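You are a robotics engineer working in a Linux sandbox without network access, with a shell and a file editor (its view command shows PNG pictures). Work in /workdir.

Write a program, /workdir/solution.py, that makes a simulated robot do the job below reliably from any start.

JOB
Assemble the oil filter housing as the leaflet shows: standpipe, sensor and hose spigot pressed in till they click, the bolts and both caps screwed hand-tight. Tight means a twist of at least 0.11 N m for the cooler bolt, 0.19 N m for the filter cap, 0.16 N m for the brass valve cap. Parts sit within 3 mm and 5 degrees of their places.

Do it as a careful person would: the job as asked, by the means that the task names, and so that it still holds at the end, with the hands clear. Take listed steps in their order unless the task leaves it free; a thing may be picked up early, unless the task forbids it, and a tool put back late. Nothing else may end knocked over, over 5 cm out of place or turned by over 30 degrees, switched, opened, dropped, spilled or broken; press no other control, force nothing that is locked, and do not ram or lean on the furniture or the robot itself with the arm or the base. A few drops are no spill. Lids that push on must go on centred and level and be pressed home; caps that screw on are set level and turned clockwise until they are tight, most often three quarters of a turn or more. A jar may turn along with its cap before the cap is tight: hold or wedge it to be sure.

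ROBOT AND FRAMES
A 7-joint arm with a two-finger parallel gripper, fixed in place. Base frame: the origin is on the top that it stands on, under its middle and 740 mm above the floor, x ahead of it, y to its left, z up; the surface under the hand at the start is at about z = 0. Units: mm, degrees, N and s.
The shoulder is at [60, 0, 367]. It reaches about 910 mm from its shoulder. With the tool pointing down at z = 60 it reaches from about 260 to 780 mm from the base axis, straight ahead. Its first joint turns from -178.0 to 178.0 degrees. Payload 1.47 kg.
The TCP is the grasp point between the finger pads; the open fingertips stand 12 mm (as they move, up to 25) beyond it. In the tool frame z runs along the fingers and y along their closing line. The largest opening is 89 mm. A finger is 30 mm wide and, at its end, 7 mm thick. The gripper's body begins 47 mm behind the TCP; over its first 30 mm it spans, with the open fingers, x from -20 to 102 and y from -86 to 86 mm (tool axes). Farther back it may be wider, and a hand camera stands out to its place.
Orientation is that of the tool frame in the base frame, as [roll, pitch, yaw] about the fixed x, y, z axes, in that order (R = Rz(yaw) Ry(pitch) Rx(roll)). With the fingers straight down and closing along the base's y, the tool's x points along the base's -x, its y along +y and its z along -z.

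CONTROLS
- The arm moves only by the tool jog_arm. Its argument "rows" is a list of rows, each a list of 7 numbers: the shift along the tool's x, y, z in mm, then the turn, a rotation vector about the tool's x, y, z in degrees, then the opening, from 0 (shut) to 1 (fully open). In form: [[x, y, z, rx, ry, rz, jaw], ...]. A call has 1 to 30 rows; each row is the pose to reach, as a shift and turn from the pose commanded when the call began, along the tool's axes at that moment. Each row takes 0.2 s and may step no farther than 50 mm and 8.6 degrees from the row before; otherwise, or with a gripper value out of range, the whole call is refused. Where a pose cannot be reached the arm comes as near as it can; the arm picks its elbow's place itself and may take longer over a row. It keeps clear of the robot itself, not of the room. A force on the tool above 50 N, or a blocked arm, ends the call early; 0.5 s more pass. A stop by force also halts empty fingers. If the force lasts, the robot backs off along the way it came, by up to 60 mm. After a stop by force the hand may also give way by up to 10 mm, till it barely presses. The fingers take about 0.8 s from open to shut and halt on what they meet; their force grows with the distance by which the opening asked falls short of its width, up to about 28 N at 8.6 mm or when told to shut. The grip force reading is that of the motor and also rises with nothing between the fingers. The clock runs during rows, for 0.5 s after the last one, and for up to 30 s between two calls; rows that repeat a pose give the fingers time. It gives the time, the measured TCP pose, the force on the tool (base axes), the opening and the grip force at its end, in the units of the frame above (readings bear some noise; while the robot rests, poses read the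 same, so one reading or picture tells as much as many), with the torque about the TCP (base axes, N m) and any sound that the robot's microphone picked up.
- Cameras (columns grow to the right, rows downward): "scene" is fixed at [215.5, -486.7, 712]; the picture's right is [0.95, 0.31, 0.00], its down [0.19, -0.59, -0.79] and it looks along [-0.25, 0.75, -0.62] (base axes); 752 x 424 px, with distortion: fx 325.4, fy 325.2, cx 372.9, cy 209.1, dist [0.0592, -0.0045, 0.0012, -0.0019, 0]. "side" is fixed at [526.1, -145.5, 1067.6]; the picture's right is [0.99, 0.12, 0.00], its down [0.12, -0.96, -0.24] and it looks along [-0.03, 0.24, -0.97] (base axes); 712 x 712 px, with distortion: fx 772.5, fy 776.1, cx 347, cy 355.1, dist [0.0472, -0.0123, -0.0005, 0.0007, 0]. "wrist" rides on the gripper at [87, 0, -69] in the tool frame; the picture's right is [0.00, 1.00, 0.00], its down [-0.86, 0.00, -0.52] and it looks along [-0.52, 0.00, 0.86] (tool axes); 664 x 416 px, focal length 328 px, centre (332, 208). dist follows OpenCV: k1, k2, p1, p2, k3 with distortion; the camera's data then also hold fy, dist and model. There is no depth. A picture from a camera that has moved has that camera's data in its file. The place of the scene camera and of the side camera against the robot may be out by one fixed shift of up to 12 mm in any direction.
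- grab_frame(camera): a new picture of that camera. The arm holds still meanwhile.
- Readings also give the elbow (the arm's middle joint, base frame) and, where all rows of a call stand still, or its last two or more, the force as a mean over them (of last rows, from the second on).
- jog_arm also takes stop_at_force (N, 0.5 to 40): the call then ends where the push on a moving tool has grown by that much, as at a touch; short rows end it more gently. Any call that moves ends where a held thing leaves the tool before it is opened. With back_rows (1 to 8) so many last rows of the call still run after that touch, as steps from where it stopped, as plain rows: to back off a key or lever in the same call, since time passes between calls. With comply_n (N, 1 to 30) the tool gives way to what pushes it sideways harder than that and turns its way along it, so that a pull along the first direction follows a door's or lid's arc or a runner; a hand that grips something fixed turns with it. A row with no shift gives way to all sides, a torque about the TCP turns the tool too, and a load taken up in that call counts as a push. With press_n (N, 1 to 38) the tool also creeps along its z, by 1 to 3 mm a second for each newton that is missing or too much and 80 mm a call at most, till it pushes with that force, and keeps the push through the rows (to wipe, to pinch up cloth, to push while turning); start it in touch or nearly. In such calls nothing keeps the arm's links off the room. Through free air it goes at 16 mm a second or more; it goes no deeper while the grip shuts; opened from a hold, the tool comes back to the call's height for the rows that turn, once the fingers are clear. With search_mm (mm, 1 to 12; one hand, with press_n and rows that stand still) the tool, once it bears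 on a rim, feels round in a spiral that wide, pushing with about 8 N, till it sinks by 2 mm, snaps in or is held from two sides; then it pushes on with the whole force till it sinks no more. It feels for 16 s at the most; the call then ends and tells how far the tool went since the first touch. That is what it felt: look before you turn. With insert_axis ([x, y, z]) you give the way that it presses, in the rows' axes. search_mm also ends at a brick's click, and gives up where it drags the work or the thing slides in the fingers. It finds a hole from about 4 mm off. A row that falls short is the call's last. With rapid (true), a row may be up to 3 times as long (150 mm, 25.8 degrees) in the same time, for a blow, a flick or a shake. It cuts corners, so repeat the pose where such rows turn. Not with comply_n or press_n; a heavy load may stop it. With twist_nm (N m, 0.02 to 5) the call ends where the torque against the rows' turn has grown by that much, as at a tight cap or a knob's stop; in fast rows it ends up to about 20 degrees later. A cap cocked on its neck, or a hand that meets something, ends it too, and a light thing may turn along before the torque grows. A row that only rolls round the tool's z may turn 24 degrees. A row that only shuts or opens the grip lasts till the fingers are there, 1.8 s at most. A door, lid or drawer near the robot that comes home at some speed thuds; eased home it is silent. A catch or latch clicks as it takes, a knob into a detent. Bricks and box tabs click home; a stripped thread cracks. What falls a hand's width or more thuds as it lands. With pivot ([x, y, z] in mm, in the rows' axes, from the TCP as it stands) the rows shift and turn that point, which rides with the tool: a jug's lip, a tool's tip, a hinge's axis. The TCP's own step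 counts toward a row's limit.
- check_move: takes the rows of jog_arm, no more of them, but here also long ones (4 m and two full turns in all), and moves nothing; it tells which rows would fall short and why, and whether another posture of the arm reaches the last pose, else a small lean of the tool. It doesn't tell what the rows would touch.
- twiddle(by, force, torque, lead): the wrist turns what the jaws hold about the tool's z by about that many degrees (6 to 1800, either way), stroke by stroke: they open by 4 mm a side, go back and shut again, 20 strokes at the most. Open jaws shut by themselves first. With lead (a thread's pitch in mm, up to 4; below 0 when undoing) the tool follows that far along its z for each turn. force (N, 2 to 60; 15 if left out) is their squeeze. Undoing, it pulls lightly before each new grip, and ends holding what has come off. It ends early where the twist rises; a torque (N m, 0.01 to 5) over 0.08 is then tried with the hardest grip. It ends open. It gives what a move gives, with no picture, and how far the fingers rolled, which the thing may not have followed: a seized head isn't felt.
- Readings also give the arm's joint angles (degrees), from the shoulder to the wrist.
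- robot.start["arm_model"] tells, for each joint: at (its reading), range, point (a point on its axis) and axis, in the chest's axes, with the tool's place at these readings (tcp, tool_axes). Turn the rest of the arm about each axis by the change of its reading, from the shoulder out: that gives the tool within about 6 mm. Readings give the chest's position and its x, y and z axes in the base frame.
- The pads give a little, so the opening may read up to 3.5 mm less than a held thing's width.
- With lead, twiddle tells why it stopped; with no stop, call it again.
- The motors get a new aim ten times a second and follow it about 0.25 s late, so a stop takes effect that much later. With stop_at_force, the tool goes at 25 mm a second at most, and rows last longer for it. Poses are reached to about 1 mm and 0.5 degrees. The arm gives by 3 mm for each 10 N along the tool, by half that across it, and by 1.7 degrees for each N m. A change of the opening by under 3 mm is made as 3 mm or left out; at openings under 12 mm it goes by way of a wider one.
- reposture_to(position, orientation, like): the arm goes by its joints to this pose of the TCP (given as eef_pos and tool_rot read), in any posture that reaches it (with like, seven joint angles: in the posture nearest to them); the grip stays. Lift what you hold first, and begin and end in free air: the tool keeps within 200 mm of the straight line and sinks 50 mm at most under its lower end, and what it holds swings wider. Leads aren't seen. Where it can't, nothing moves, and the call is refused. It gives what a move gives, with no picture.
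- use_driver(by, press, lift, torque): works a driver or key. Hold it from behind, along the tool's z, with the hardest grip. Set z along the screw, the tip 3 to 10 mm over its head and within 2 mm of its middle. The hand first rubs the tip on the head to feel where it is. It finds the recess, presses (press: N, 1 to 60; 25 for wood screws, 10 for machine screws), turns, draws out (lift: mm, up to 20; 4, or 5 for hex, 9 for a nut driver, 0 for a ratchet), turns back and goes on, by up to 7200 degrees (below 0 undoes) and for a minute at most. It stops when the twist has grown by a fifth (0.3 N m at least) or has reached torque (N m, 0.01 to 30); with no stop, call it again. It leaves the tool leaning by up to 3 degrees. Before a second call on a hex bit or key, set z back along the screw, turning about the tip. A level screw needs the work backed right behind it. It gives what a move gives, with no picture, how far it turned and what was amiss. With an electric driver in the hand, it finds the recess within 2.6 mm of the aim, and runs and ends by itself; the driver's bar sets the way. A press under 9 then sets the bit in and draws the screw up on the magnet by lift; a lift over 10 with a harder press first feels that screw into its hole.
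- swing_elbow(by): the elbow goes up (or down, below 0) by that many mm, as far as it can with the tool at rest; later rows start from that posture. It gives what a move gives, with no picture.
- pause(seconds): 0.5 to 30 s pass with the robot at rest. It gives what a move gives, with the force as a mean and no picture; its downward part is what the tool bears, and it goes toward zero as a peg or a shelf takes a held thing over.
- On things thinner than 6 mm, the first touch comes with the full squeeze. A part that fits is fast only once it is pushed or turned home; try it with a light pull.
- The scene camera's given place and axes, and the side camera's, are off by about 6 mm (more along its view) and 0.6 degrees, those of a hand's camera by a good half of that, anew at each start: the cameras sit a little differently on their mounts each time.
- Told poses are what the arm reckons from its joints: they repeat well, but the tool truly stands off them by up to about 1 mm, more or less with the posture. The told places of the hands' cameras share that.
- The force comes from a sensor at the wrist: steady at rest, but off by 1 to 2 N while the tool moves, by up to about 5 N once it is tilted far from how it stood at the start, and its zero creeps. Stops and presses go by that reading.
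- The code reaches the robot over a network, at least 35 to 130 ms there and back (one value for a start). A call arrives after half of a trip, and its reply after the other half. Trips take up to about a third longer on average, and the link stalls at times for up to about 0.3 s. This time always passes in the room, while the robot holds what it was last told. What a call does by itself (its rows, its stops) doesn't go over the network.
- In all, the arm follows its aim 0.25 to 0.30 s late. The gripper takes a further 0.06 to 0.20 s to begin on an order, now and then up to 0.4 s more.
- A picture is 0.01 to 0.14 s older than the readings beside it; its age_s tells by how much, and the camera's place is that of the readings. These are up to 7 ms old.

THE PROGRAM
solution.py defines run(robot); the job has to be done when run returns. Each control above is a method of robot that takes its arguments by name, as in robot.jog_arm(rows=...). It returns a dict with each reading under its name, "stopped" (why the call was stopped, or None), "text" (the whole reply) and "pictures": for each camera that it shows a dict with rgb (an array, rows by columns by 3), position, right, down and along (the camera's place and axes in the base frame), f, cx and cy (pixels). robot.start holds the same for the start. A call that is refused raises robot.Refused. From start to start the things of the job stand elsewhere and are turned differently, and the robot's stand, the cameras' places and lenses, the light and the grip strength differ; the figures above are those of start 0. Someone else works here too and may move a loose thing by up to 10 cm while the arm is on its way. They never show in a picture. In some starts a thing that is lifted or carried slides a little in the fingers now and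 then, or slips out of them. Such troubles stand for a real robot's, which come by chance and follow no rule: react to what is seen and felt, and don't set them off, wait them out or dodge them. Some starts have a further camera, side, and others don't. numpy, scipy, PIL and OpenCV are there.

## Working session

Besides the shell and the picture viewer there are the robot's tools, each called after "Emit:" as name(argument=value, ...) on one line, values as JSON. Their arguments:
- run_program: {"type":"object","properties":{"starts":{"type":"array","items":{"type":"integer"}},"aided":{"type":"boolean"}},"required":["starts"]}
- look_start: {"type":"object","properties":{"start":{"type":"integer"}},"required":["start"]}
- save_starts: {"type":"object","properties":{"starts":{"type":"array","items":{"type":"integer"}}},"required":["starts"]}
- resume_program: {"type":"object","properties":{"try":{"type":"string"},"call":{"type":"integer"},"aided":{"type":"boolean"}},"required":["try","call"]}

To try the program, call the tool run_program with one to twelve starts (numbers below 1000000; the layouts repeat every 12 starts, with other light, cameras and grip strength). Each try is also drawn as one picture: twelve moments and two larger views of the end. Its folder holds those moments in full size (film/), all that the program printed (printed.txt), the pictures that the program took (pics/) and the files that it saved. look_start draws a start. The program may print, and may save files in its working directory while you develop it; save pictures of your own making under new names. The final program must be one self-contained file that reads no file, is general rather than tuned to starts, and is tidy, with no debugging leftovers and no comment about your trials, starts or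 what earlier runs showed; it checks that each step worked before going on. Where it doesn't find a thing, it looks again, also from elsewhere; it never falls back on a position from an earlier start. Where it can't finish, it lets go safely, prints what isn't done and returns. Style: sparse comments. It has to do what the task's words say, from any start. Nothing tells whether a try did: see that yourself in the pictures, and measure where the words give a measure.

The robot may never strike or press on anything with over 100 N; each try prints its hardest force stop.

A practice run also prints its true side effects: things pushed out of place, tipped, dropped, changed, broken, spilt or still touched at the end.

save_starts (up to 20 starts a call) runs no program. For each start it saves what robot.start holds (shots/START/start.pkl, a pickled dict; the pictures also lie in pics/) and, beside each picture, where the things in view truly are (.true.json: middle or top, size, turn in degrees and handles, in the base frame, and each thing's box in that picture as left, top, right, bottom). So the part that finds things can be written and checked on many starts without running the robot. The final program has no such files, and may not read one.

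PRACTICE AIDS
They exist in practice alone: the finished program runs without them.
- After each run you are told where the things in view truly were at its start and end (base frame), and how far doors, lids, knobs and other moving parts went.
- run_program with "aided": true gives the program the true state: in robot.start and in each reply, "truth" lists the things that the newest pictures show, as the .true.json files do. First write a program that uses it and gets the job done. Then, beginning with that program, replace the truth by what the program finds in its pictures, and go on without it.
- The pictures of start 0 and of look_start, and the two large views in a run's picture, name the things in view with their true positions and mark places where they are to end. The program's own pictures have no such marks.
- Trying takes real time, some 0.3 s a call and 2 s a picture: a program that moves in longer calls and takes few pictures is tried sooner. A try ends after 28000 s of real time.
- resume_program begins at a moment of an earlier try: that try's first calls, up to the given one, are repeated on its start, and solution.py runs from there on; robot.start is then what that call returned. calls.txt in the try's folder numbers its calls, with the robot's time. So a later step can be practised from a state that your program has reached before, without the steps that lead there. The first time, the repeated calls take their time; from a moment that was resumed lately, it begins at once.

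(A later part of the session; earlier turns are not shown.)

```bash
cd /workdir && cat src/a_base.py src/b_world.py
```

```text
"""Assemble the oil filter housing in the leaflet's order.

Units are mm, degrees and N. A pose is a pair (position, rotation matrix) in the base frame.
"""
import itertools

import cv2
import numpy as np
from scipy.ndimage import map_coordinates
from scipy.optimize import least_squares
from scipy.spatial.transform import Rotation

EX, EY, UP = np.eye(3)


class Failed(Exception):
    """A step did not work."""


# ---------------------------------------------------------------- geometry

def norm(v):
    return np.linalg.norm(v, axis=-1)


def unit(v):
    v = np.asarray(v, float)
    return v / np.maximum(norm(v), 1e-9)[..., None]


def turn(vector):
    return Rotation.from_rotvec(np.asarray(vector, float), degrees=True).as_matrix()


def turn_of(R):
    return Rotation.from_matrix(R).as_rotvec(degrees=True)


def heading(yaw, rise=0.0):
    yaw, rise = np.radians(yaw), np.radians(rise)
    return np.array([np.cos(yaw) * np.cos(rise), np.sin(yaw) * np.cos(rise), np.sin(rise)])


def yaw_of(v):
    return float(np.degrees(np.arctan2(v[1], v[0])))


def angle(a, b):
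    return float(np.degrees(np.arccos(np.clip(unit(a) @ unit(b), -1, 1))))


def frame(z, x=None):
    """The rotation with this z axis whose x axis lies nearest to x."""
    z = unit(z)
    x = np.asarray((EX if abs(z[0]) < 0.8 else EY) if x is None else x, float)
    x = unit(x - z * (x @ z))
    return np.column_stack([x, np.cross(z, x), z])


def swing(a, b):
    """The least rotation that takes direction a to b."""
    axis = np.cross(a, b)
    return turn((unit(axis) if norm(axis) > 1e-8 else frame(a)[:, 0]) * angle(a, b))


def ring(count):
    t = np.linspace(0, 2 * np.pi, count, endpoint=False)
    return np.column_stack([np.cos(t), np.sin(t), 0 * t])


class Place:
    """An upright frame on the bench."""

    def __init__(self, origin, yaw):
        self.origin = np.array([origin[0], origin[1], origin[2] if len(origin) > 2 else 0.0], float)
        self.yaw = float(yaw)
        self.R = turn(UP * yaw)

    def at(self, points):
        return np.asarray(points, float) @ self.R.T + self.origin

    def local(self, points):
        return (np.asarray(points, float) - self.origin) @ self.R


# ---------------------------------------------------------------- pictures

class View:
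    """A picture and its camera. mount is the camera's error on its bracket: shift and turn."""

    def __init__(self, picture, mount=None):
        self.rgb = np.ascontiguousarray(picture["rgb"])
        self.told = np.array(picture["position"], float)
        axes = np.array([picture["right"], picture["down"], picture["along"]], float).T
        self.told_axes = Rotation.from_matrix(axes).as_matrix()
        self.focal = np.array([picture["f"], picture.get("fy", picture["f"])], float)
        self.centre = np.array([picture["cx"], picture["cy"]], float)
        self.dist = picture.get("dist")
        self.size = np.array(self.rgb.shape[1::-1])
        self.free = np.ones(self.rgb.shape[:2], np.uint8)
        self.maps = {}
        self.remount(np.zeros(6) if mount is None else mount)

    def remount(self, mount):
        self.eye = self.told + self.told_axes @ mount[:3]
        self.axes = self.told_axes @ turn(mount[3:])

    def project(self, points):
        c = (np.asarray(points, float) - self.eye) @ self.axes
        xy = c[..., :2] / np.maximum(c[..., 2:], 1.0)
        if self.dist is not None:
            k1, k2, p1, p2 = self.dist[:4]
            xy = np.clip(xy, -2.2, 2.2)
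            x, y = xy[..., 0], xy[..., 1]
            r2 = x * x + y * y
            k = 1 + k1 * r2 + k2 * r2 * r2
            xy = np.stack([x * k + 2 * p1 * x * y + p2 * (r2 + 2 * x * x),
                           y * k + 2 * p2 * x * y + p1 * (r2 + 2 * y * y)], -1)
        return xy * self.focal + self.centre

    def shows(self, pixels, border=4):
        inside = ((pixels >= border) & (pixels < self.size - border - 1)).all(-1)
        u, v = np.moveaxis(np.clip(pixels, 0, self.size - 1).round().astype(int), -1, 0)
        return inside & (self.free[v, u] > 0)

    def map(self, name):
        """A one-channel version of the picture in which a certain look is high."""
        if name not in self.maps:
            rgb = cv2.GaussianBlur(self.rgb.astype(np.float32), (0, 0), 0.6)
            r, g, b = np.moveaxis(np.log(rgb + 12), -1, 0)
            if name == "light":
                out = (r + g + b) / 3
            elif name == "dark":
                out = -(r + g + b) / 3
            elif name == "orange":
                out = r - g
            elif name == "green":
                out = g - (r + b) / 2
            elif name == "blue":
                out = b - r
            elif name == "yellow":
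                out = (r + g) / 2 - b
            else:
                out = (r + b) / 2 - g
            self.maps[name] = out
        return self.maps[name]

    def flatten(self, image, grid):
        """Resample an image at a grid of points in the room; also tell which of them it shows."""
        pixels = self.project(grid).astype(np.float32)
        out = cv2.remap(image, pixels[..., 0], pixels[..., 1], cv2.INTER_LINEAR, borderMode=cv2.BORDER_REPLICATE)
        return out, self.shows(pixels)


def level_grid(low, high, step, z):
    x, y = np.meshgrid(np.arange(low[0], high[0], step), np.arange(low[1], high[1], step))
    return np.stack([x, y, np.full_like(x, z, dtype=float)], -1).astype(float)


def blur(image, sigma):
    return cv2.GaussianBlur(image, (0, 0), sigma)


# ---------------------------------------------------------------- the things of the job

DECK = 43.7
LEDGE = 8.0
RACK_TOP = 26.0
FLANGE = 9.0
BORE = np.array([-145.0, 0.0])
BOSS = np.array([-89.0, -68.0])
BOSS_TOP = 53.0
RIM = 74.6

# Holes in the housing's frame: x, y and radius.
HOLES = {
    "orange seal": [(-32, -20, 11.4), (32, 20, 11.4)],
    "green seal": [(32, -20, 9.4), (-32, 20, 9.4)],
    "bolt": [(-66, 28, 4.4), (66, 28, 4.4), (-66, -28, 4.4), (66, -28, 4.4)],
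    "sensor": [(-19, -68, 6.4)],
    "spigot": [(43, -68, 8.4)],
}

# Where things stand in the rack's frame: x, y and the height of their foot.
RACK_SEATS = {
    "orange seal": [(0, 0, 26), (54, 0, 26)],
    "green seal": [(108, 0, 26), (162, 0, 26)],
    "piston": [(0, 104, 21)],
    "spring": [(162, 104, 21)],
    "brass cap": [(108, 156, 26)],
}

# Outlines of the round parts from foot to top: height along the axis, radius.
PROFILES = {
    "orange seal": [(0, 10.5), (14, 10.5)],
    "green seal": [(0, 8.5), (14, 8.5)],
    "bolt": [(0, 2.9), (1, 3.7), (18.5, 3.7), (18.5, 8.2), (20, 8.2), (20, 7.5), (30, 7.3)],
    "sensor": [(0, 4.6), (1.5, 5.7), (15, 5.7), (15, 11), (24.5, 11), (24.5, 9.2), (42, 8.6)],
    "spigot": [(0, 7.5), (14, 7.5), (14, 13), (18, 13), (18, 10), (50, 10)],
    "standpipe": [(0, 5.6), (1.5, 6.8), (10, 6.8), (10, 15), (14, 15), (14, 10), (74, 10), (84, 6.5)],
    "piston": [(0, 7), (20, 7), (20, 3.5), (28, 3.2)],
    "spring": [(0, 6.4), (19, 6.4)],
    "brass cap": [(0, 14.5), (11, 14.5), (11, 13), (44, 13)],
    "filter": [(0, 23.5), (72, 23.5)],
    "filter cap": [(0, 28.5), (10, 28.5), (10, 32.5), (15, 32.5), (15, 30), (66, 29.5), (70, 26), (70, 17), (80, 17)],
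}
COOLER_PLATE = (78, 40)
COOLER_BLOCK = (37, 28.5)
COOLER_TOP = 47.0
LEAFLET = (420, 320)
LEAFLET_LEAN = 20.0


class Solid:
    """A box whose edges along its z are rounded; with full rounding, a cylinder."""

    def __init__(self, centre, R, half, corner=0.0):
        self.centre, self.R = np.asarray(centre, float), R
        self.half, self.corner = np.asarray(half, float), corner
        self.reach = np.abs(R) @ self.half

    def distance(self, points):
        d = np.abs((points - self.centre) @ self.R) - self.half
        x, y, z = d[..., 0] + self.corner, d[..., 1] + self.corner, d[..., 2]
        side = np.hypot(np.maximum(x, 0), np.maximum(y, 0)) + np.minimum(np.maximum(x, y), 0) - self.corner
        return np.hypot(np.maximum(side, 0), np.maximum(z, 0)) + np.minimum(np.maximum(side, z), 0)


def block(place, low, high, corner=0.0):
    low, high = np.array(low, float), np.array(high, float)
    return Solid(place.at((low + high) / 2), place.R, (high - low) / 2, corner)


def pillar(place, xy, radius, low, high):
    return Solid(place.at([xy[0], xy[1], (low + high) / 2]), place.R, (radius, radius, (high - low) / 2), radius)


def clearance(points, radii, solids, limit=30.0):
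    """How far each ball stands off the solids and the bench, up to the limit."""
    flat = points.reshape(-1, 3)
    radii = np.broadcast_to(radii, points.shape[:-1]).ravel()
    out = np.minimum(limit, flat[:, 2] - radii)
    span = radii + limit
    low, high = (flat - span[:, None]).min(0), (flat + span[:, None]).max(0)
    x, y, z = flat.T.copy()
    for s in solids:
        if (s.centre - s.reach > high).any() or (s.centre + s.reach < low).any():
            continue
        i = np.flatnonzero(np.abs(z - s.centre[2]) < span + s.reach[2])
        i = i[(np.abs(x[i] - s.centre[0]) < span[i] + s.reach[0]) & (np.abs(y[i] - s.centre[1]) < span[i] + s.reach[1])]
        if len(i):
            out[i] = np.minimum(out[i], s.distance(flat[i]) - radii[i])
    return out.reshape(points.shape[:-1])


def hidden(points, eye, solids, start=2.0):
    """Which points the solids hide from the eye."""
    flat = points.reshape(-1, 3)
    out = np.zeros(len(flat), bool)
    for s in solids:
        o, d = (flat - s.centre) @ s.R, (eye - flat) @ s.R
        length = norm(d)
        d = d / length[:, None] + 1e-9
        a, b = (-s.half - o) / d, (s.half - o) / d
        near, far = np.maximum(np.minimum(a, b).max(1), start), np.minimum(np.maximum(a, b).min(1), length)
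        i = np.flatnonzero((near < far) & ~out)
        if len(i):
            t = near[i, None] + (far - near)[i, None] * np.linspace(0.04, 0.96, 9)
            out[i] = s.distance(flat[i, None] + t[..., None] * (d[i] @ s.R.T)[:, None]).min(1) < -0.3
    return out.reshape(points.shape[:-1])


class Part:
    """A part with the middle of its foot at pos; the z of R points to its top."""

    def __init__(self, kind, pos, R):
        self.kind, self.pos, self.R = kind, np.array(pos, float), R
        self.fitted = False
        self.score = 0.0

    @property
    def axis(self):
        return self.R[:, 2]

    @property
    def length(self):
        return COOLER_TOP if self.kind == "cooler" else PROFILES[self.kind][-1][0]

    @property
    def radius(self):
        return 85.0 if self.kind == "cooler" else max(r for _, r in PROFILES[self.kind])

    @property
    def middle(self):
        return self.pos + self.axis * self.length / 2

    def moved(self, pos, R):
        return Part(self.kind, pos, R)

    def solids(self):
        if self.kind == "cooler":
            return [Solid(self.pos + self.axis * FLANGE / 2, self.R, (*COOLER_PLATE, FLANGE / 2), 9),
                    Solid(self.middle, self.R, (*COOLER_BLOCK, COOLER_TOP / 2), 9)]
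        out = []
        for (s0, r0), (s1, r1) in zip(PROFILES[self.kind], PROFILES[self.kind][1:]):
            if s1 > s0:
                r = (r0 + r1) / 2
                out.append(Solid(self.pos + self.axis * (s0 + s1) / 2, self.R, (r, r, (s1 - s0) / 2), r))
        return out

    def balls(self):
        """Balls that stand for the part while it is carried: x, y, z, radius in its own frame."""
        if self.kind == "cooler":
            return np.array([(x, y, 4.5, 4.5) for x in np.linspace(-74, 74, 11) for y in np.linspace(-36, 36, 6)])
        out = []
        for s in Part(self.kind, (0, 0, 0), np.eye(3)).solids():
            r, z, h = s.half[0], s.centre[2], s.half[2]
            size = min(r, h, 6.0)
            for level in np.linspace(z - h + size, z + h - size, int(np.ceil(h / size / 1.5))):
                around = ring(10 if r > 12 else 6) * (r - size) if r > size + 0.5 else np.zeros((1, 3))
                out += [(x, y, level, size) for x, y, _ in around]
        return np.array(out)


BASE = Place((0, 0), 0)
STAND = [
    block(BASE, (-138, -128, 68), (140, 216, 101)),
    pillar(BASE, (0, 0), 128, 0, 70),
    pillar(BASE, (-92, 172), 29, 100, 1400),
    pillar(BASE, (-92, 172), 44, 100, 118),
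]
COLUMN = pillar(BASE, (60, 0), 52, 100, 330)


class World:
    """What is known of the bench."""

    def __init__(self):
        self.housing = self.rack = self.leaflet = None
        self.parts = []

    def loose(self, kind):
        return [p for p in self.parts if p.kind == kind and not p.fitted]

    def fitted(self, kind):
        return [p for p in self.parts if p.kind == kind and p.fitted]

    def housing_solids(self, cup=True):
        h = self.housing
        out = [block(h, (-203, -98, 0), (97, 58, LEDGE), 6),
               block(h, (-124, -42, 0), (81, 42, DECK), 10),
               block(h, (-108, -89, 0), (63, -20, DECK), 12),
               pillar(h, BORE, 39, 0, DECK),
               pillar(h, BOSS, 10.5, DECK, BOSS_TOP)]
        out += [pillar(h, xy, 5.5, LEDGE, 12) for xy in itertools.product((-193, 87), (-88, 48))]
        return out + [pillar(h, BORE, 33.5, DECK, RIM)] * cup

    def room(self):
        out = list(STAND)
        if self.housing is None:
            return out
        out.append(block(self.housing, (-2000, 440, -100), (2000, 900, 2000)))
        if self.leaflet is None:
            return out + [block(self.housing, (-400, 130, 0), (260, 440, 150)),
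                          block(self.housing, (-400, 180, 0), (260, 440, 310))]
        R = self.leaflet.R @ turn(-EX * LEAFLET_LEAN)
        w, h = LEAFLET[0] / 2 + 5, LEAFLET[1] / 2
        return out + [Solid(self.leaflet.origin + R @ (0, 6, h), R, (w, 10, h + 4)),
                      block(self.leaflet, (-w, 55, 0), (w, 215, 150))]

    def solids(self, without=(), cup=True):
        out = self.room()
        if self.housing is not None:
            out += self.housing_solids(cup)
        if self.rack is not None:
            out.append(block(self.rack, (-27, -27, 0), (189, 183, RACK_TOP), 3))
        for part in self.parts:
            if not any(part is w for w in without):
                out += part.solids()
        return out

    def floor(self, point):
        """The height of the fixed surface under a point."""
        tops = [0.0]
        for s in self.housing_solids(False)[:4] + [block(self.rack, (-27, -27, 0), (189, 183, RACK_TOP))]:
            if s.distance(np.array([point[0], point[1], s.centre[2]])) < 0:
                tops.append(s.centre[2] + s.half[2])
        return max(tops)
```

```bash
cd /workdir && cat src/c_motion.py src/f_arm.py
```

```text
# ---------------------------------------------------------------- the arm's shape and paths

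# The arm with all joints at zero.
JOINT_POINTS = np.array([[60, 0, 367], [60, 0, 367], [60, 0, 660], [112.5, 0, 660],
                         [35, 0, 1002.5], [35, 0, 1002.5], [-41, 0, 1099.5]])
JOINT_AXES = np.array([UP, EY, UP, EY, UP, EY, UP])
TCP_AT_ZERO = np.array([-41, 0, 1249.5])
TOOL_AT_ZERO = np.diag([-1.0, -1.0, 1.0])
JOINT_LOW = np.array([-171, -110, -168, 27, -168, -55, -168.0])
JOINT_HIGH = np.array([171, 112, 168, 173, 168, 128, 168.0])
SHOULDER = JOINT_POINTS[0]
OPEN = 88.8
CAMERA_AT = np.array([87.0, 0.0, -69.0])
CAMERA_AXES = frame((-0.517, 0, 0.856), EY)

# Link, ball centre with all joints at zero, radius.
ARM_BALLS = np.array([
    (0, 60, -25, 367, 60), (0, 60, 25, 367, 60),
    (1, 60, 85, 367, 60), (1, 60, 90, 425, 54), (1, 60, 75, 480, 54), (1, 60, 20, 510, 54), (1, 60, 0, 550, 52),
    (2, 70, 0, 595, 52), (2, 112, 30, 660, 58), (2, 112, -15, 660, 58), (2, 95, 25, 625, 54),
    (3, 112, -70, 660, 58), (3, 75, -75, 700, 50), (3, 38, -65, 738, 52), (3, 35, 0, 738, 54),
    (3, 35, 0, 780, 50), (3, 35, 0, 820, 50),
    (4, 35, 0, 850, 49), (4, 35, -35, 885, 43), (4, 35, -60, 922, 40), (4, 35, -62, 962, 42), (4, 35, -55, 1002, 50),
    (5, 35, -10, 1002, 52), (5, 35, 28, 1002, 52), (5, -5, 8, 1002, 52), (5, -43, 0, 995, 53),
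    (5, -41, 0, 1035, 47), (5, -41, 0, 1068, 44),
], float)
ARM_LINKS = ARM_BALLS[:, 0].astype(int)


def tip_of(gap):
    """How far the fingertips stand beyond the TCP."""
    return float(np.sqrt(55 ** 2 - (gap / 2 - 8.9) ** 2) - 30)


def finger_balls(gap):
    tip, inner = tip_of(gap), gap / 2
    out = [(x, inner + 3.5, tip - z, 3.5) for x in np.linspace(-12, 12, 5) for z in (3.5, 9, 15, 22, 30, 38)]
    out += [(x, inner + y, tip - 1, 1) for x in np.linspace(-14, 14, 5) for y in (1, 6)]
    out += [(x, inner + y, tip - z, 1) for x in (-14.5, 14.5) for y in (1, 6) for z in (5, 10, 16)]
    out += [(x, inner + 9, tip - z, 4.5) for x in (-6, 0, 6) for z in (15, 22, 29, 36)]
    out += [(x, inner + 8, tip - 45, 9) for x in (-8, 8)]
    knuckle = np.array([inner + 9, tip - 45])
    corner = np.array([np.interp(gap, (0, 27, OPEN), (44, 55, 76)), np.interp(gap, (0, 27, OPEN), (-50, -54, -75))])
    for share in (0.35, 0.7, 1.0):
        out.append((0, *(knuckle + share * (corner - knuckle)), 13))
    out.append((0, *(corner + (40, -90)) / 2, 14))
    out = np.array(out)
    return np.vstack([out, out * (1, -1, 1, 1)])


BODY_BALLS = np.array(
    [(x, y, -57, 12) for x in (-10, 10) for y in (-38, -19, 0, 19, 38)]
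    + [(x, y, z, 18) for x in (-18, 18) for y in (-35, -12, 12, 35) for z in (-72, -95)]
    + [(0, y, z, 40) for y in (-15, 15) for z in (-115, -140)]
    + [(0, 0, -172, 42), (0, -44, -168, 16)]
    + [(-47, y, z, 16) for y in (-9, 9) for z in (-89, -106)]
    + [(93, 0, -81, 25), (70, 0, -102, 14), (50, 0, -113, 14)], float)


def hand_balls(gap, load=None):
    """Balls of the hand in the tool's frame; load is a part with its pose in that frame."""
    out = [finger_balls(gap), BODY_BALLS]
    if load is not None:
        b = load.balls()
        out.append(np.column_stack([b[:, :3] @ load.R.T + load.pos, b[:, 3]]))
    return np.vstack(out)


def hand_clearance(p, R, balls, solids, limit=12.0):
    """The least clearance of the hand at each of several poses."""
    points = balls[:, :3] @ np.swapaxes(R, -1, -2) + p[..., None, :]
    return clearance(points, balls[:, 3], solids + [COLUMN], limit).min(-1)


def about(axis, degrees):
    a = np.radians(degrees)[..., None, None]
    K = np.cross(np.eye(3), axis)
    return np.eye(3) + np.sin(a) * K + (1 - np.cos(a)) * (K @ K)


def links(q):
    """Turn and shift of each link from its place at zero, for rows of joint angles."""
    R, t = np.tile(np.eye(3), (len(q), 1, 1)), np.zeros((len(q), 3))
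    turns, shifts = [], []
    for i in range(7):
        pivot = R @ JOINT_POINTS[i] + t
        R = R @ about(JOINT_AXES[i], q[:, i])
        t = pivot - R @ JOINT_POINTS[i]
        turns.append(R)
        shifts.append(t)
    return np.stack(turns, 1), np.stack(shifts, 1)


def tool_pose(q):
    R, t = links(np.atleast_2d(q))
    return R[:, 6] @ TCP_AT_ZERO + t[:, 6], R[:, 6] @ TOOL_AT_ZERO


def arm_clearance(q, solids, hand=None, limit=30.0):
    """The least clearance of the arm, and of the hand if given, for rows of joint angles."""
    R, t = links(q)
    points = (R[:, ARM_LINKS] @ ARM_BALLS[:, 1:4, None])[..., 0] + t[:, ARM_LINKS]
    radii = ARM_BALLS[:, 4]
    out = clearance(points, radii, solids, limit).min(1)
    low, far = ARM_LINKS < 2, ARM_LINKS > 3
    own = norm(points[:, far, None] - points[:, None, low]) - radii[far, None] - radii[low]
    out = np.minimum(out, own.min((1, 2)) + 14)
    out = np.minimum(out, (COLUMN.distance(points[:, far]) - radii[far]).min(1) + 6)
    p, T = R[:, 6] @ TCP_AT_ZERO + t[:, 6], R[:, 6] @ TOOL_AT_ZERO
    bulk = np.array([(93, 0, -81, 25), (0, 45, -65, 40), (0, -45, -65, 40), (0, 0, -120, 55), (0, 0, 0, 40)])
    near = ARM_LINKS < 4
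    body = bulk[:, :3] @ np.swapaxes(T, 1, 2) + p[:, None]
    own = norm(body[:, :, None] - points[:, None, near]) - bulk[:, 3, None] - radii[near]
    out = np.minimum(out, own.min((1, 2)) + 5)
    return out if hand is None else np.minimum(out, hand_clearance(p, T, hand, solids, limit))


def postures(p, R, step=4.0):
    """The postures that reach each pose, sampled along joint 7: angles (n, k, 7) and cost (n, k)."""
    q7 = np.tile(np.arange(JOINT_LOW[6], JOINT_HIGH[6] + 1, step), 2)
    side = np.repeat([1.0, -1.0], len(q7) // 2)
    R6 = (R @ TOOL_AT_ZERO)[:, None] @ about(UP, -q7)
    span = p[:, None] - R6 @ (TCP_AT_ZERO - JOINT_POINTS[5]) - SHOULDER
    upper, fore = JOINT_POINTS[3] - SHOULDER, JOINT_POINTS[4] - JOINT_POINTS[3]
    bend = (norm(span) ** 2 - upper @ upper - fore @ fore) / (2 * norm(upper) * norm(fore))
    q4 = np.arccos(np.clip(bend, -1, 1)) + np.arctan2(upper[0], upper[2]) - np.arctan2(fore[0], fore[2])
    s4, c4 = np.sin(q4), np.cos(q4)
    beta = np.arctan2(c4 * upper[0] - s4 * upper[2] + fore[0], s4 * upper[0] + c4 * upper[2] + fore[2])
    n, y6 = unit(span), R6[..., 1]
    along = (n * y6).sum(-1)
    across = y6 - along[..., None] * n
    sb, cb = np.sin(beta)[..., None], np.cos(beta)[..., None]
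    c = -cb[..., 0] * along / (np.abs(sb[..., 0]) * np.maximum(norm(across), 1e-6))
    across = unit(across)
    m = c[..., None] * across + (side * np.sqrt(np.maximum(0, 1 - c * c)))[..., None] * np.cross(n, across)
    z4 = cb * n + np.abs(sb) * m
    x4 = (n - cb * z4) / sb
    y4 = np.cross(z4, x4)
    x3, z3 = c4[..., None] * x4 + s4[..., None] * z4, c4[..., None] * z4 - s4[..., None] * x4
    q5 = np.arctan2(-(y6 * x4).sum(-1), (y6 * y4).sum(-1))
    q6 = np.arctan2((R6[..., 2] * np.cross(y6, z4)).sum(-1), (R6[..., 2] * z4).sum(-1))
    both = []
    for s in (1, -1):
        both.append(np.stack([np.arctan2(s * z3[..., 1], s * z3[..., 0]), s * np.arccos(np.clip(z3[..., 2], -1, 1)),
                              np.arctan2(s * y4[..., 2], -s * x3[..., 2]), q4, q5, q6,
                              np.broadcast_to(np.radians(q7), q4.shape)], -1))
    q = np.degrees(np.concatenate(both, 1))
    room = np.minimum(q - JOINT_LOW, JOINT_HIGH - q)
    valid = np.tile((np.abs(bend) < 1) & (np.abs(c) < 1), 2) & (room.min(-1) > 0)
    level = unit(np.cross(UP, n))
    swivel = np.tile(np.degrees(np.arccos(np.clip((y4 * level).sum(-1), -1, 1))), 2)
    cost = ((swivel / 45) ** 2 + (q[..., 2] / 90) ** 2 + (q[..., 4] / 130) ** 2
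            + (np.maximum(0, 1 - room / (20, 20, 25, 14, 25, 20, 30)) ** 2).sum(-1) * 2)
    return q, np.where(valid, cost, np.inf)


def follow(q, p, R):
    """The postures nearest to rows of joint angles that reach the given poses, and their misses."""
    q = np.array(np.atleast_2d(q), float)
    for _ in range(7):
        T, t = links(q)
        tcp = T[:, 6] @ TCP_AT_ZERO + t[:, 6]
        error = np.hstack([(p - tcp) / 300, np.radians(turn_of(R @ np.swapaxes(T[:, 6] @ TOOL_AT_ZERO, 1, 2)))])
        axes = (T @ JOINT_AXES[:, :, None])[..., 0]
        arms = tcp[:, None] - (T @ JOINT_POINTS[:, :, None])[..., 0] - t
        J = np.concatenate([np.cross(axes, arms) / 300, axes], 2)
        move = (J @ np.linalg.solve(np.swapaxes(J, 1, 2) @ J + 3e-4 * np.eye(6), error[..., None]))[..., 0]
        q += np.degrees(move * np.minimum(1, 0.3 / (np.abs(move).max(1, keepdims=True) + 1e-9)))
    return q, norm(error) * 300


def within_limits(q):
    return ((q > JOINT_LOW - 1) & (q < JOINT_HIGH + 1)).all(-1)


def travel(a, b):
    return norm((b - a) * (1, 1, 0.7, 0.8, 0.5, 0.5, 0.35))


def line_posture(points, R, solids, near=None, extra=None):
    """The best posture from which the tool can follow the points at one orientation.

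    Returns the joint angles at each point and a cost, or None.
    """
    q, cost = (a[0] for a in postures(points[-1][None], R[None], 3.0))
    if near is not None:
        cost = cost + travel(near, q) / 200
    if extra is not None:
        cost = cost + extra(q)
    order = np.argsort(cost)[:min(70, np.isfinite(cost).sum())]
    if not len(order):
        return None
    q, cost = q[order], cost[order]
    room = arm_clearance(q, solids)
    keep = np.flatnonzero(room > 2)
    keep = keep[np.argsort((cost + (30 - room) / 15)[keep])[:12]]
    if not len(keep):
        return None
    chain, cost, room = [q[keep]], cost[keep], room[keep]
    for p in points[-2::-1]:
        q, miss = follow(chain[0], p, R)
        cost = np.where((miss < 1) & within_limits(q), cost + (np.abs(q - chain[0]).max(1) / 40) ** 2, np.inf)
        room = np.minimum(room, arm_clearance(q, solids))
        chain.insert(0, q)
    cost = np.where(room > 2, cost + (30 - room) / 15, np.inf)
    i = cost.argmin()
    return (np.array(chain)[:, i], float(cost[i])) if np.isfinite(cost[i]) else None


class Router:
    """Finds a chain of straight moves in joint space that keeps the arm and hand off the solids."""

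    MARGIN = 16.0

    def __init__(self, solids, hand, rng):
        self.solids, self.hand, self.rng = solids, hand, rng
        self.ends, self.slack = None, None

    def fits(self, q):
        off = np.stack([travel(end, q) for end in self.ends], 1)
        need = np.minimum(self.MARGIN, (self.slack + off * 0.6).min(1))
        return arm_clearance(q, self.solids, self.hand, self.MARGIN + 1) >= need

    def reach(self, a, b):
        """The share of the way from a to b that is free."""
        share = np.linspace(0, 1, int(travel(a, b) / 1.6) + 2)[1:]
        for i in range(0, len(share), 24):
            ok = self.fits(a + share[i:i + 24, None] * (b - a))
            if not ok.all():
                return max(0.0, share[i + ok.argmin()] - 2 * share[0])
        return 1.0

    def free(self, a, b):
        return self.fits(a + np.linspace(0.1, 0.9, 7)[:, None] * (b - a)).all() and self.reach(a, b) == 1

    def raised(self, q, height):
        p, R = tool_pose(q)
        inward = unit((SHOULDER - p[0]) * (1, 1, 0)) * (0.5 if q[3] < 60 else 0)
        return np.clip(follow(q, p + (UP + inward) * height, R)[0][0], JOINT_LOW, JOINT_HIGH)

    def route(self, start, goal, rounds=500):
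        self.ends = np.array([start, goal])
        self.slack = arm_clearance(self.ends, self.solids, self.hand, self.MARGIN + 1) - 1.5
        if self.free(start, goal):
            return [start, goal]
        for height in (40, 90, 160):
            for way in ([self.raised((start + goal) / 2, height)],
                        [self.raised(start, height), self.raised(goal, height)]):
                path = [start, *way, goal]
                if all(self.free(a, b) for a, b in zip(path, path[1:])):
                    return self.shorten(path)
        return self.grow(start, goal, rounds)

    def grow(self, start, goal, rounds):
        trees = [([start], [-1]), ([goal], [-1])]

        def extend(tree, target, most):
            nodes, parents = tree
            i = int(travel(np.array(nodes), target).argmin())
            full = min(1.0, most / (travel(nodes[i], target) + 1e-6))
            end = nodes[i] + (target - nodes[i]) * full
            share = self.reach(nodes[i], end)
            if share * travel(nodes[i], end) < 2 and share < 1:
                return 0.0
            nodes.append(nodes[i] + (end - nodes[i]) * share)
            parents.append(i)
            return share * full

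        for n in range(rounds):
            one, other = trees[n % 2], trees[1 - n % 2]
            if n < 4:
                target = self.raised(one[0][0], 120 if n < 2 else 250)
            else:
                centre = start + (goal - start) * self.rng.random()
                target = np.clip(centre + self.rng.normal(0, 25 + 50 * self.rng.random(), 7), JOINT_LOW, JOINT_HIGH)
            if extend(one, target, 50) and extend(other, one[0][-1], 1e4) == 1:
                halves = []
                for nodes, parents in trees:
                    i, half = len(nodes) - 1, []
                    while i >= 0:
                        half.append(nodes[i])
                        i = parents[i]
                    halves.append(half)
                return self.shorten(halves[0][::-1] + halves[1][1:])
        return None

    def shorten(self, path):
        for _ in range(3):
            out, i = [path[0]], 0
            while i < len(path) - 1:
                i = next(j for j in range(len(path) - 1, i, -1) if j == i + 1 or self.free(path[i], path[j]))
                out.append(path[i])
            for i in range(1, len(out) - 1):
                for share in (0.6, 0.3):
                    q = out[i] + ((out[i - 1] + out[i + 1]) / 2 - out[i]) * share
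                    if self.free(out[i - 1], q) and self.free(q, out[i + 1]):
                        out[i] = q
                        break
            path = out
        return path


# ---------------------------------------------------------------- driving the arm

class Arm:
    """The robot, with its last readings and the pose it was last told."""

    def __init__(self, robot, world):
        self.robot, self.world = robot, world
        self.rng = np.random.default_rng(1)
        self.mount = np.zeros(6)
        self.load = None
        self.read(robot.start)
        self.aim = (self.p, self.R)
        self.opening = self.gap

    def read(self, reply):
        self.reply = reply
        self.p = np.array(reply["eef_pos"], float)
        self.R = Rotation.from_euler("xyz", reply["tool_rot"], degrees=True).as_matrix()
        self.q = np.array(reply["joint angles"], float)
        self.gap = float(reply["finger_gap"])
        self.force = np.array(reply["contact_force"], float)
        return reply

    def call(self, name, **arguments):
        try:
            reply = self.read(getattr(self.robot, name)(**arguments))
        except self.robot.Refused as refusal:
            raise Failed(f"{name} was refused: {refusal}")
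        trace(self, name, arguments)  #DBG
        return reply

    def jog(self, poses, **options):
        """Run one row for each pose. Returns why the arm stopped early, or None."""
        p0, R0 = self.aim
        jaw = float(np.clip(self.opening / OPEN, 0, 1))
        rows = [[*map(float, R0.T @ (p - p0)), *map(float, turn_of(R0.T @ R)), jaw] for p, R in poses]
        stopped = self.call("jog_arm", rows=rows, **options)["stopped"]
        lost = stopped or "press_n" in options or norm(self.p - poses[-1][0]) > 14
        self.aim = (self.p, self.R) if lost else poses[-1]
        return stopped

    def slide(self, p, R=None, step=25.0, rest=0, **options):
        """Move the tool along a straight line."""
        p0, R0 = self.aim
        spin = np.zeros(3) if R is None else turn_of(R @ R0.T)
        count = int(np.clip(np.ceil(max(norm(p - p0) / step, norm(spin) / 6)), 1, 30 - rest))
        poses = [(p0 + (p - p0) * s, turn(spin * s) @ R0) for s in np.arange(1, count + 1) / count]
        return self.jog(poses + poses[-1:] * rest, **options)

    def settle(self, p, R, within=0.35):
        """Go to a pose and take out what the arm falls short by."""
        self.slide(p, R, rest=1)
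        for _ in range(3):
            if norm(p - self.p) < within and norm(turn_of(R @ self.R.T)) < 0.4 or norm(p - self.p) > 4:
                break
            self.slide(self.aim[0] + p - self.p, R @ self.R.T @ self.aim[1], rest=1)

    def set_gap(self, gap):
        self.opening = float(np.clip(gap, 0, OPEN))
        self.jog([self.aim] * 3)

    def hand(self):
        return hand_balls(self.gap, self.load)

    def hop(self, q):
        p, R = (a[0] for a in tool_pose(q))
        orientation = Rotation.from_matrix(R @ turn((0.003, 0.004, 0))).as_euler("xyz", degrees=True)
        stopped = self.call("reposture_to", position=p.tolist(), orientation=orientation.tolist(), like=q.tolist())["stopped"]
        self.aim = (self.p, self.R) if stopped else (p, R)
        if stopped:
            raise Failed(f"the arm was stopped on its way: {stopped}")

    def go(self, goal, without=()):
        """Go to a posture by short joint moves round whatever is known to be in the way."""
        for attempt in range(4):
            router = Router(self.world.solids(without), self.hand(), self.rng)
            router.MARGIN = (16.0, 24.0, 10.0, 16.0)[attempt]
            path = router.route(self.q, goal)
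            if path is None:
                if attempt >= 2:
                    break
                continue
            try:
                for q in self.stages(path, 1.0 if attempt == 0 else 0.5):
                    self.hop(q)
                    if travel(self.q, q) > 22:
                        break
                else:
                    return
            except Failed as trouble:
                print("  route:", trouble)  #DBG
                if "refused" not in str(trouble):
                    raise
        raise Failed("there is no free way for the arm")

    @staticmethod
    def stages(path, scale):
        """Cut a path into hops so short that the arm goes them as planned."""
        for a, b in zip(path, path[1:]):
            for count in range(1, 20):
                q = a + np.linspace(0, 1, 2 * count + 1)[:, None] * (b - a)
                p = tool_pose(q)[0]
                bow = norm(p[1::2] - (p[:-1:2] + p[2::2]) / 2).max()
                if np.abs((b - a) * (1, 1, 1, 1, 0.8, 1, 0.5)).max() / count < 50 * scale and bow < 35 * scale:
                    break
            yield from q[2::2]

    def view(self, camera="wrist"):
        reply = self.robot.grab_frame(camera=camera)
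        view = self.make_view(reply["pictures"][camera], camera)
        keep_view(self, view, reply["pictures"][camera], camera)  #DBG
        return view

    def make_view(self, picture, camera):
        if camera != "wrist":
            return View(picture)
        view = View(picture, self.mount)
        R = view.told_axes @ CAMERA_AXES.T
        view.tool = (self.p, self.R)
        for x, y, z, r in finger_balls(self.gap):
            centre = view.told + R @ ((x, y, z) - CAMERA_AT)
            depth = (centre - view.eye) @ view.axes[:, 2]
            if depth > 25:
                size = (r + 2.2) * view.focal[0] / depth * norm(centre - view.eye) / depth
                cv2.circle(view.free, tuple(int(c) for c in view.project(centre).round()), int(size), 0, -1)
        return view

    def look(self, target, distance, slants=(0, 15, 30), prefer=None, avoid=(), upper=25.0):
        """Take a picture of a point from about that distance, as nearly from the first slant as may be.

        prefer rates the camera's axes; avoid holds views whose line of sight is not to be repeated.
        """
        solids = self.world.solids()
        poses, costs = [], []
        for slant, scale in itertools.product(slants, (1.0, 1.25, 1.6)):
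            for bearing in range(0, 360, 30) if slant else (0,):
                sight = -heading(bearing, 90 - slant)
                eye = target - sight * distance * scale
                if hidden(target[None], eye, solids + [COLUMN], upper)[0]:
                    continue
                again = sum(3 * max(0.0, 1 - angle(sight, target - v.eye) / 30) for v in avoid)
                for roll in range(0, 360, 30):
                    axes = frame(sight, heading(roll)) @ turn(-EX * 6)
                    R = axes @ CAMERA_AXES.T
                    poses.append((eye - R @ CAMERA_AT, R))
                    costs.append(abs(slant - slants[0]) / 14 + (scale - 1) * 4 + again + (prefer(axes) if prefer else 0))
        if not poses:
            raise Failed("there is no line of sight")
        p, R = (np.array(a) for a in zip(*poses))
        q, cost = postures(p, R, 8.0)
        cost = cost + travel(self.q, q) / 90
        pick = cost.argmin(1)
        q, cost = q[np.arange(len(p)), pick], cost.min(1) + costs
        order = np.argsort(cost)[:np.isfinite(cost).sum()]
        tries = 0
        for i in range(0, len(order), 30):
            some = order[i:i + 30]
            for j in some[arm_clearance(q[some], solids, self.hand()) > 20]:
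                try:
                    self.go(q[j])
                    return self.view()
                except Failed:
                    tries += 1
                    if tries > 3:
                        raise
        raise Failed("there is no place to look from")
```

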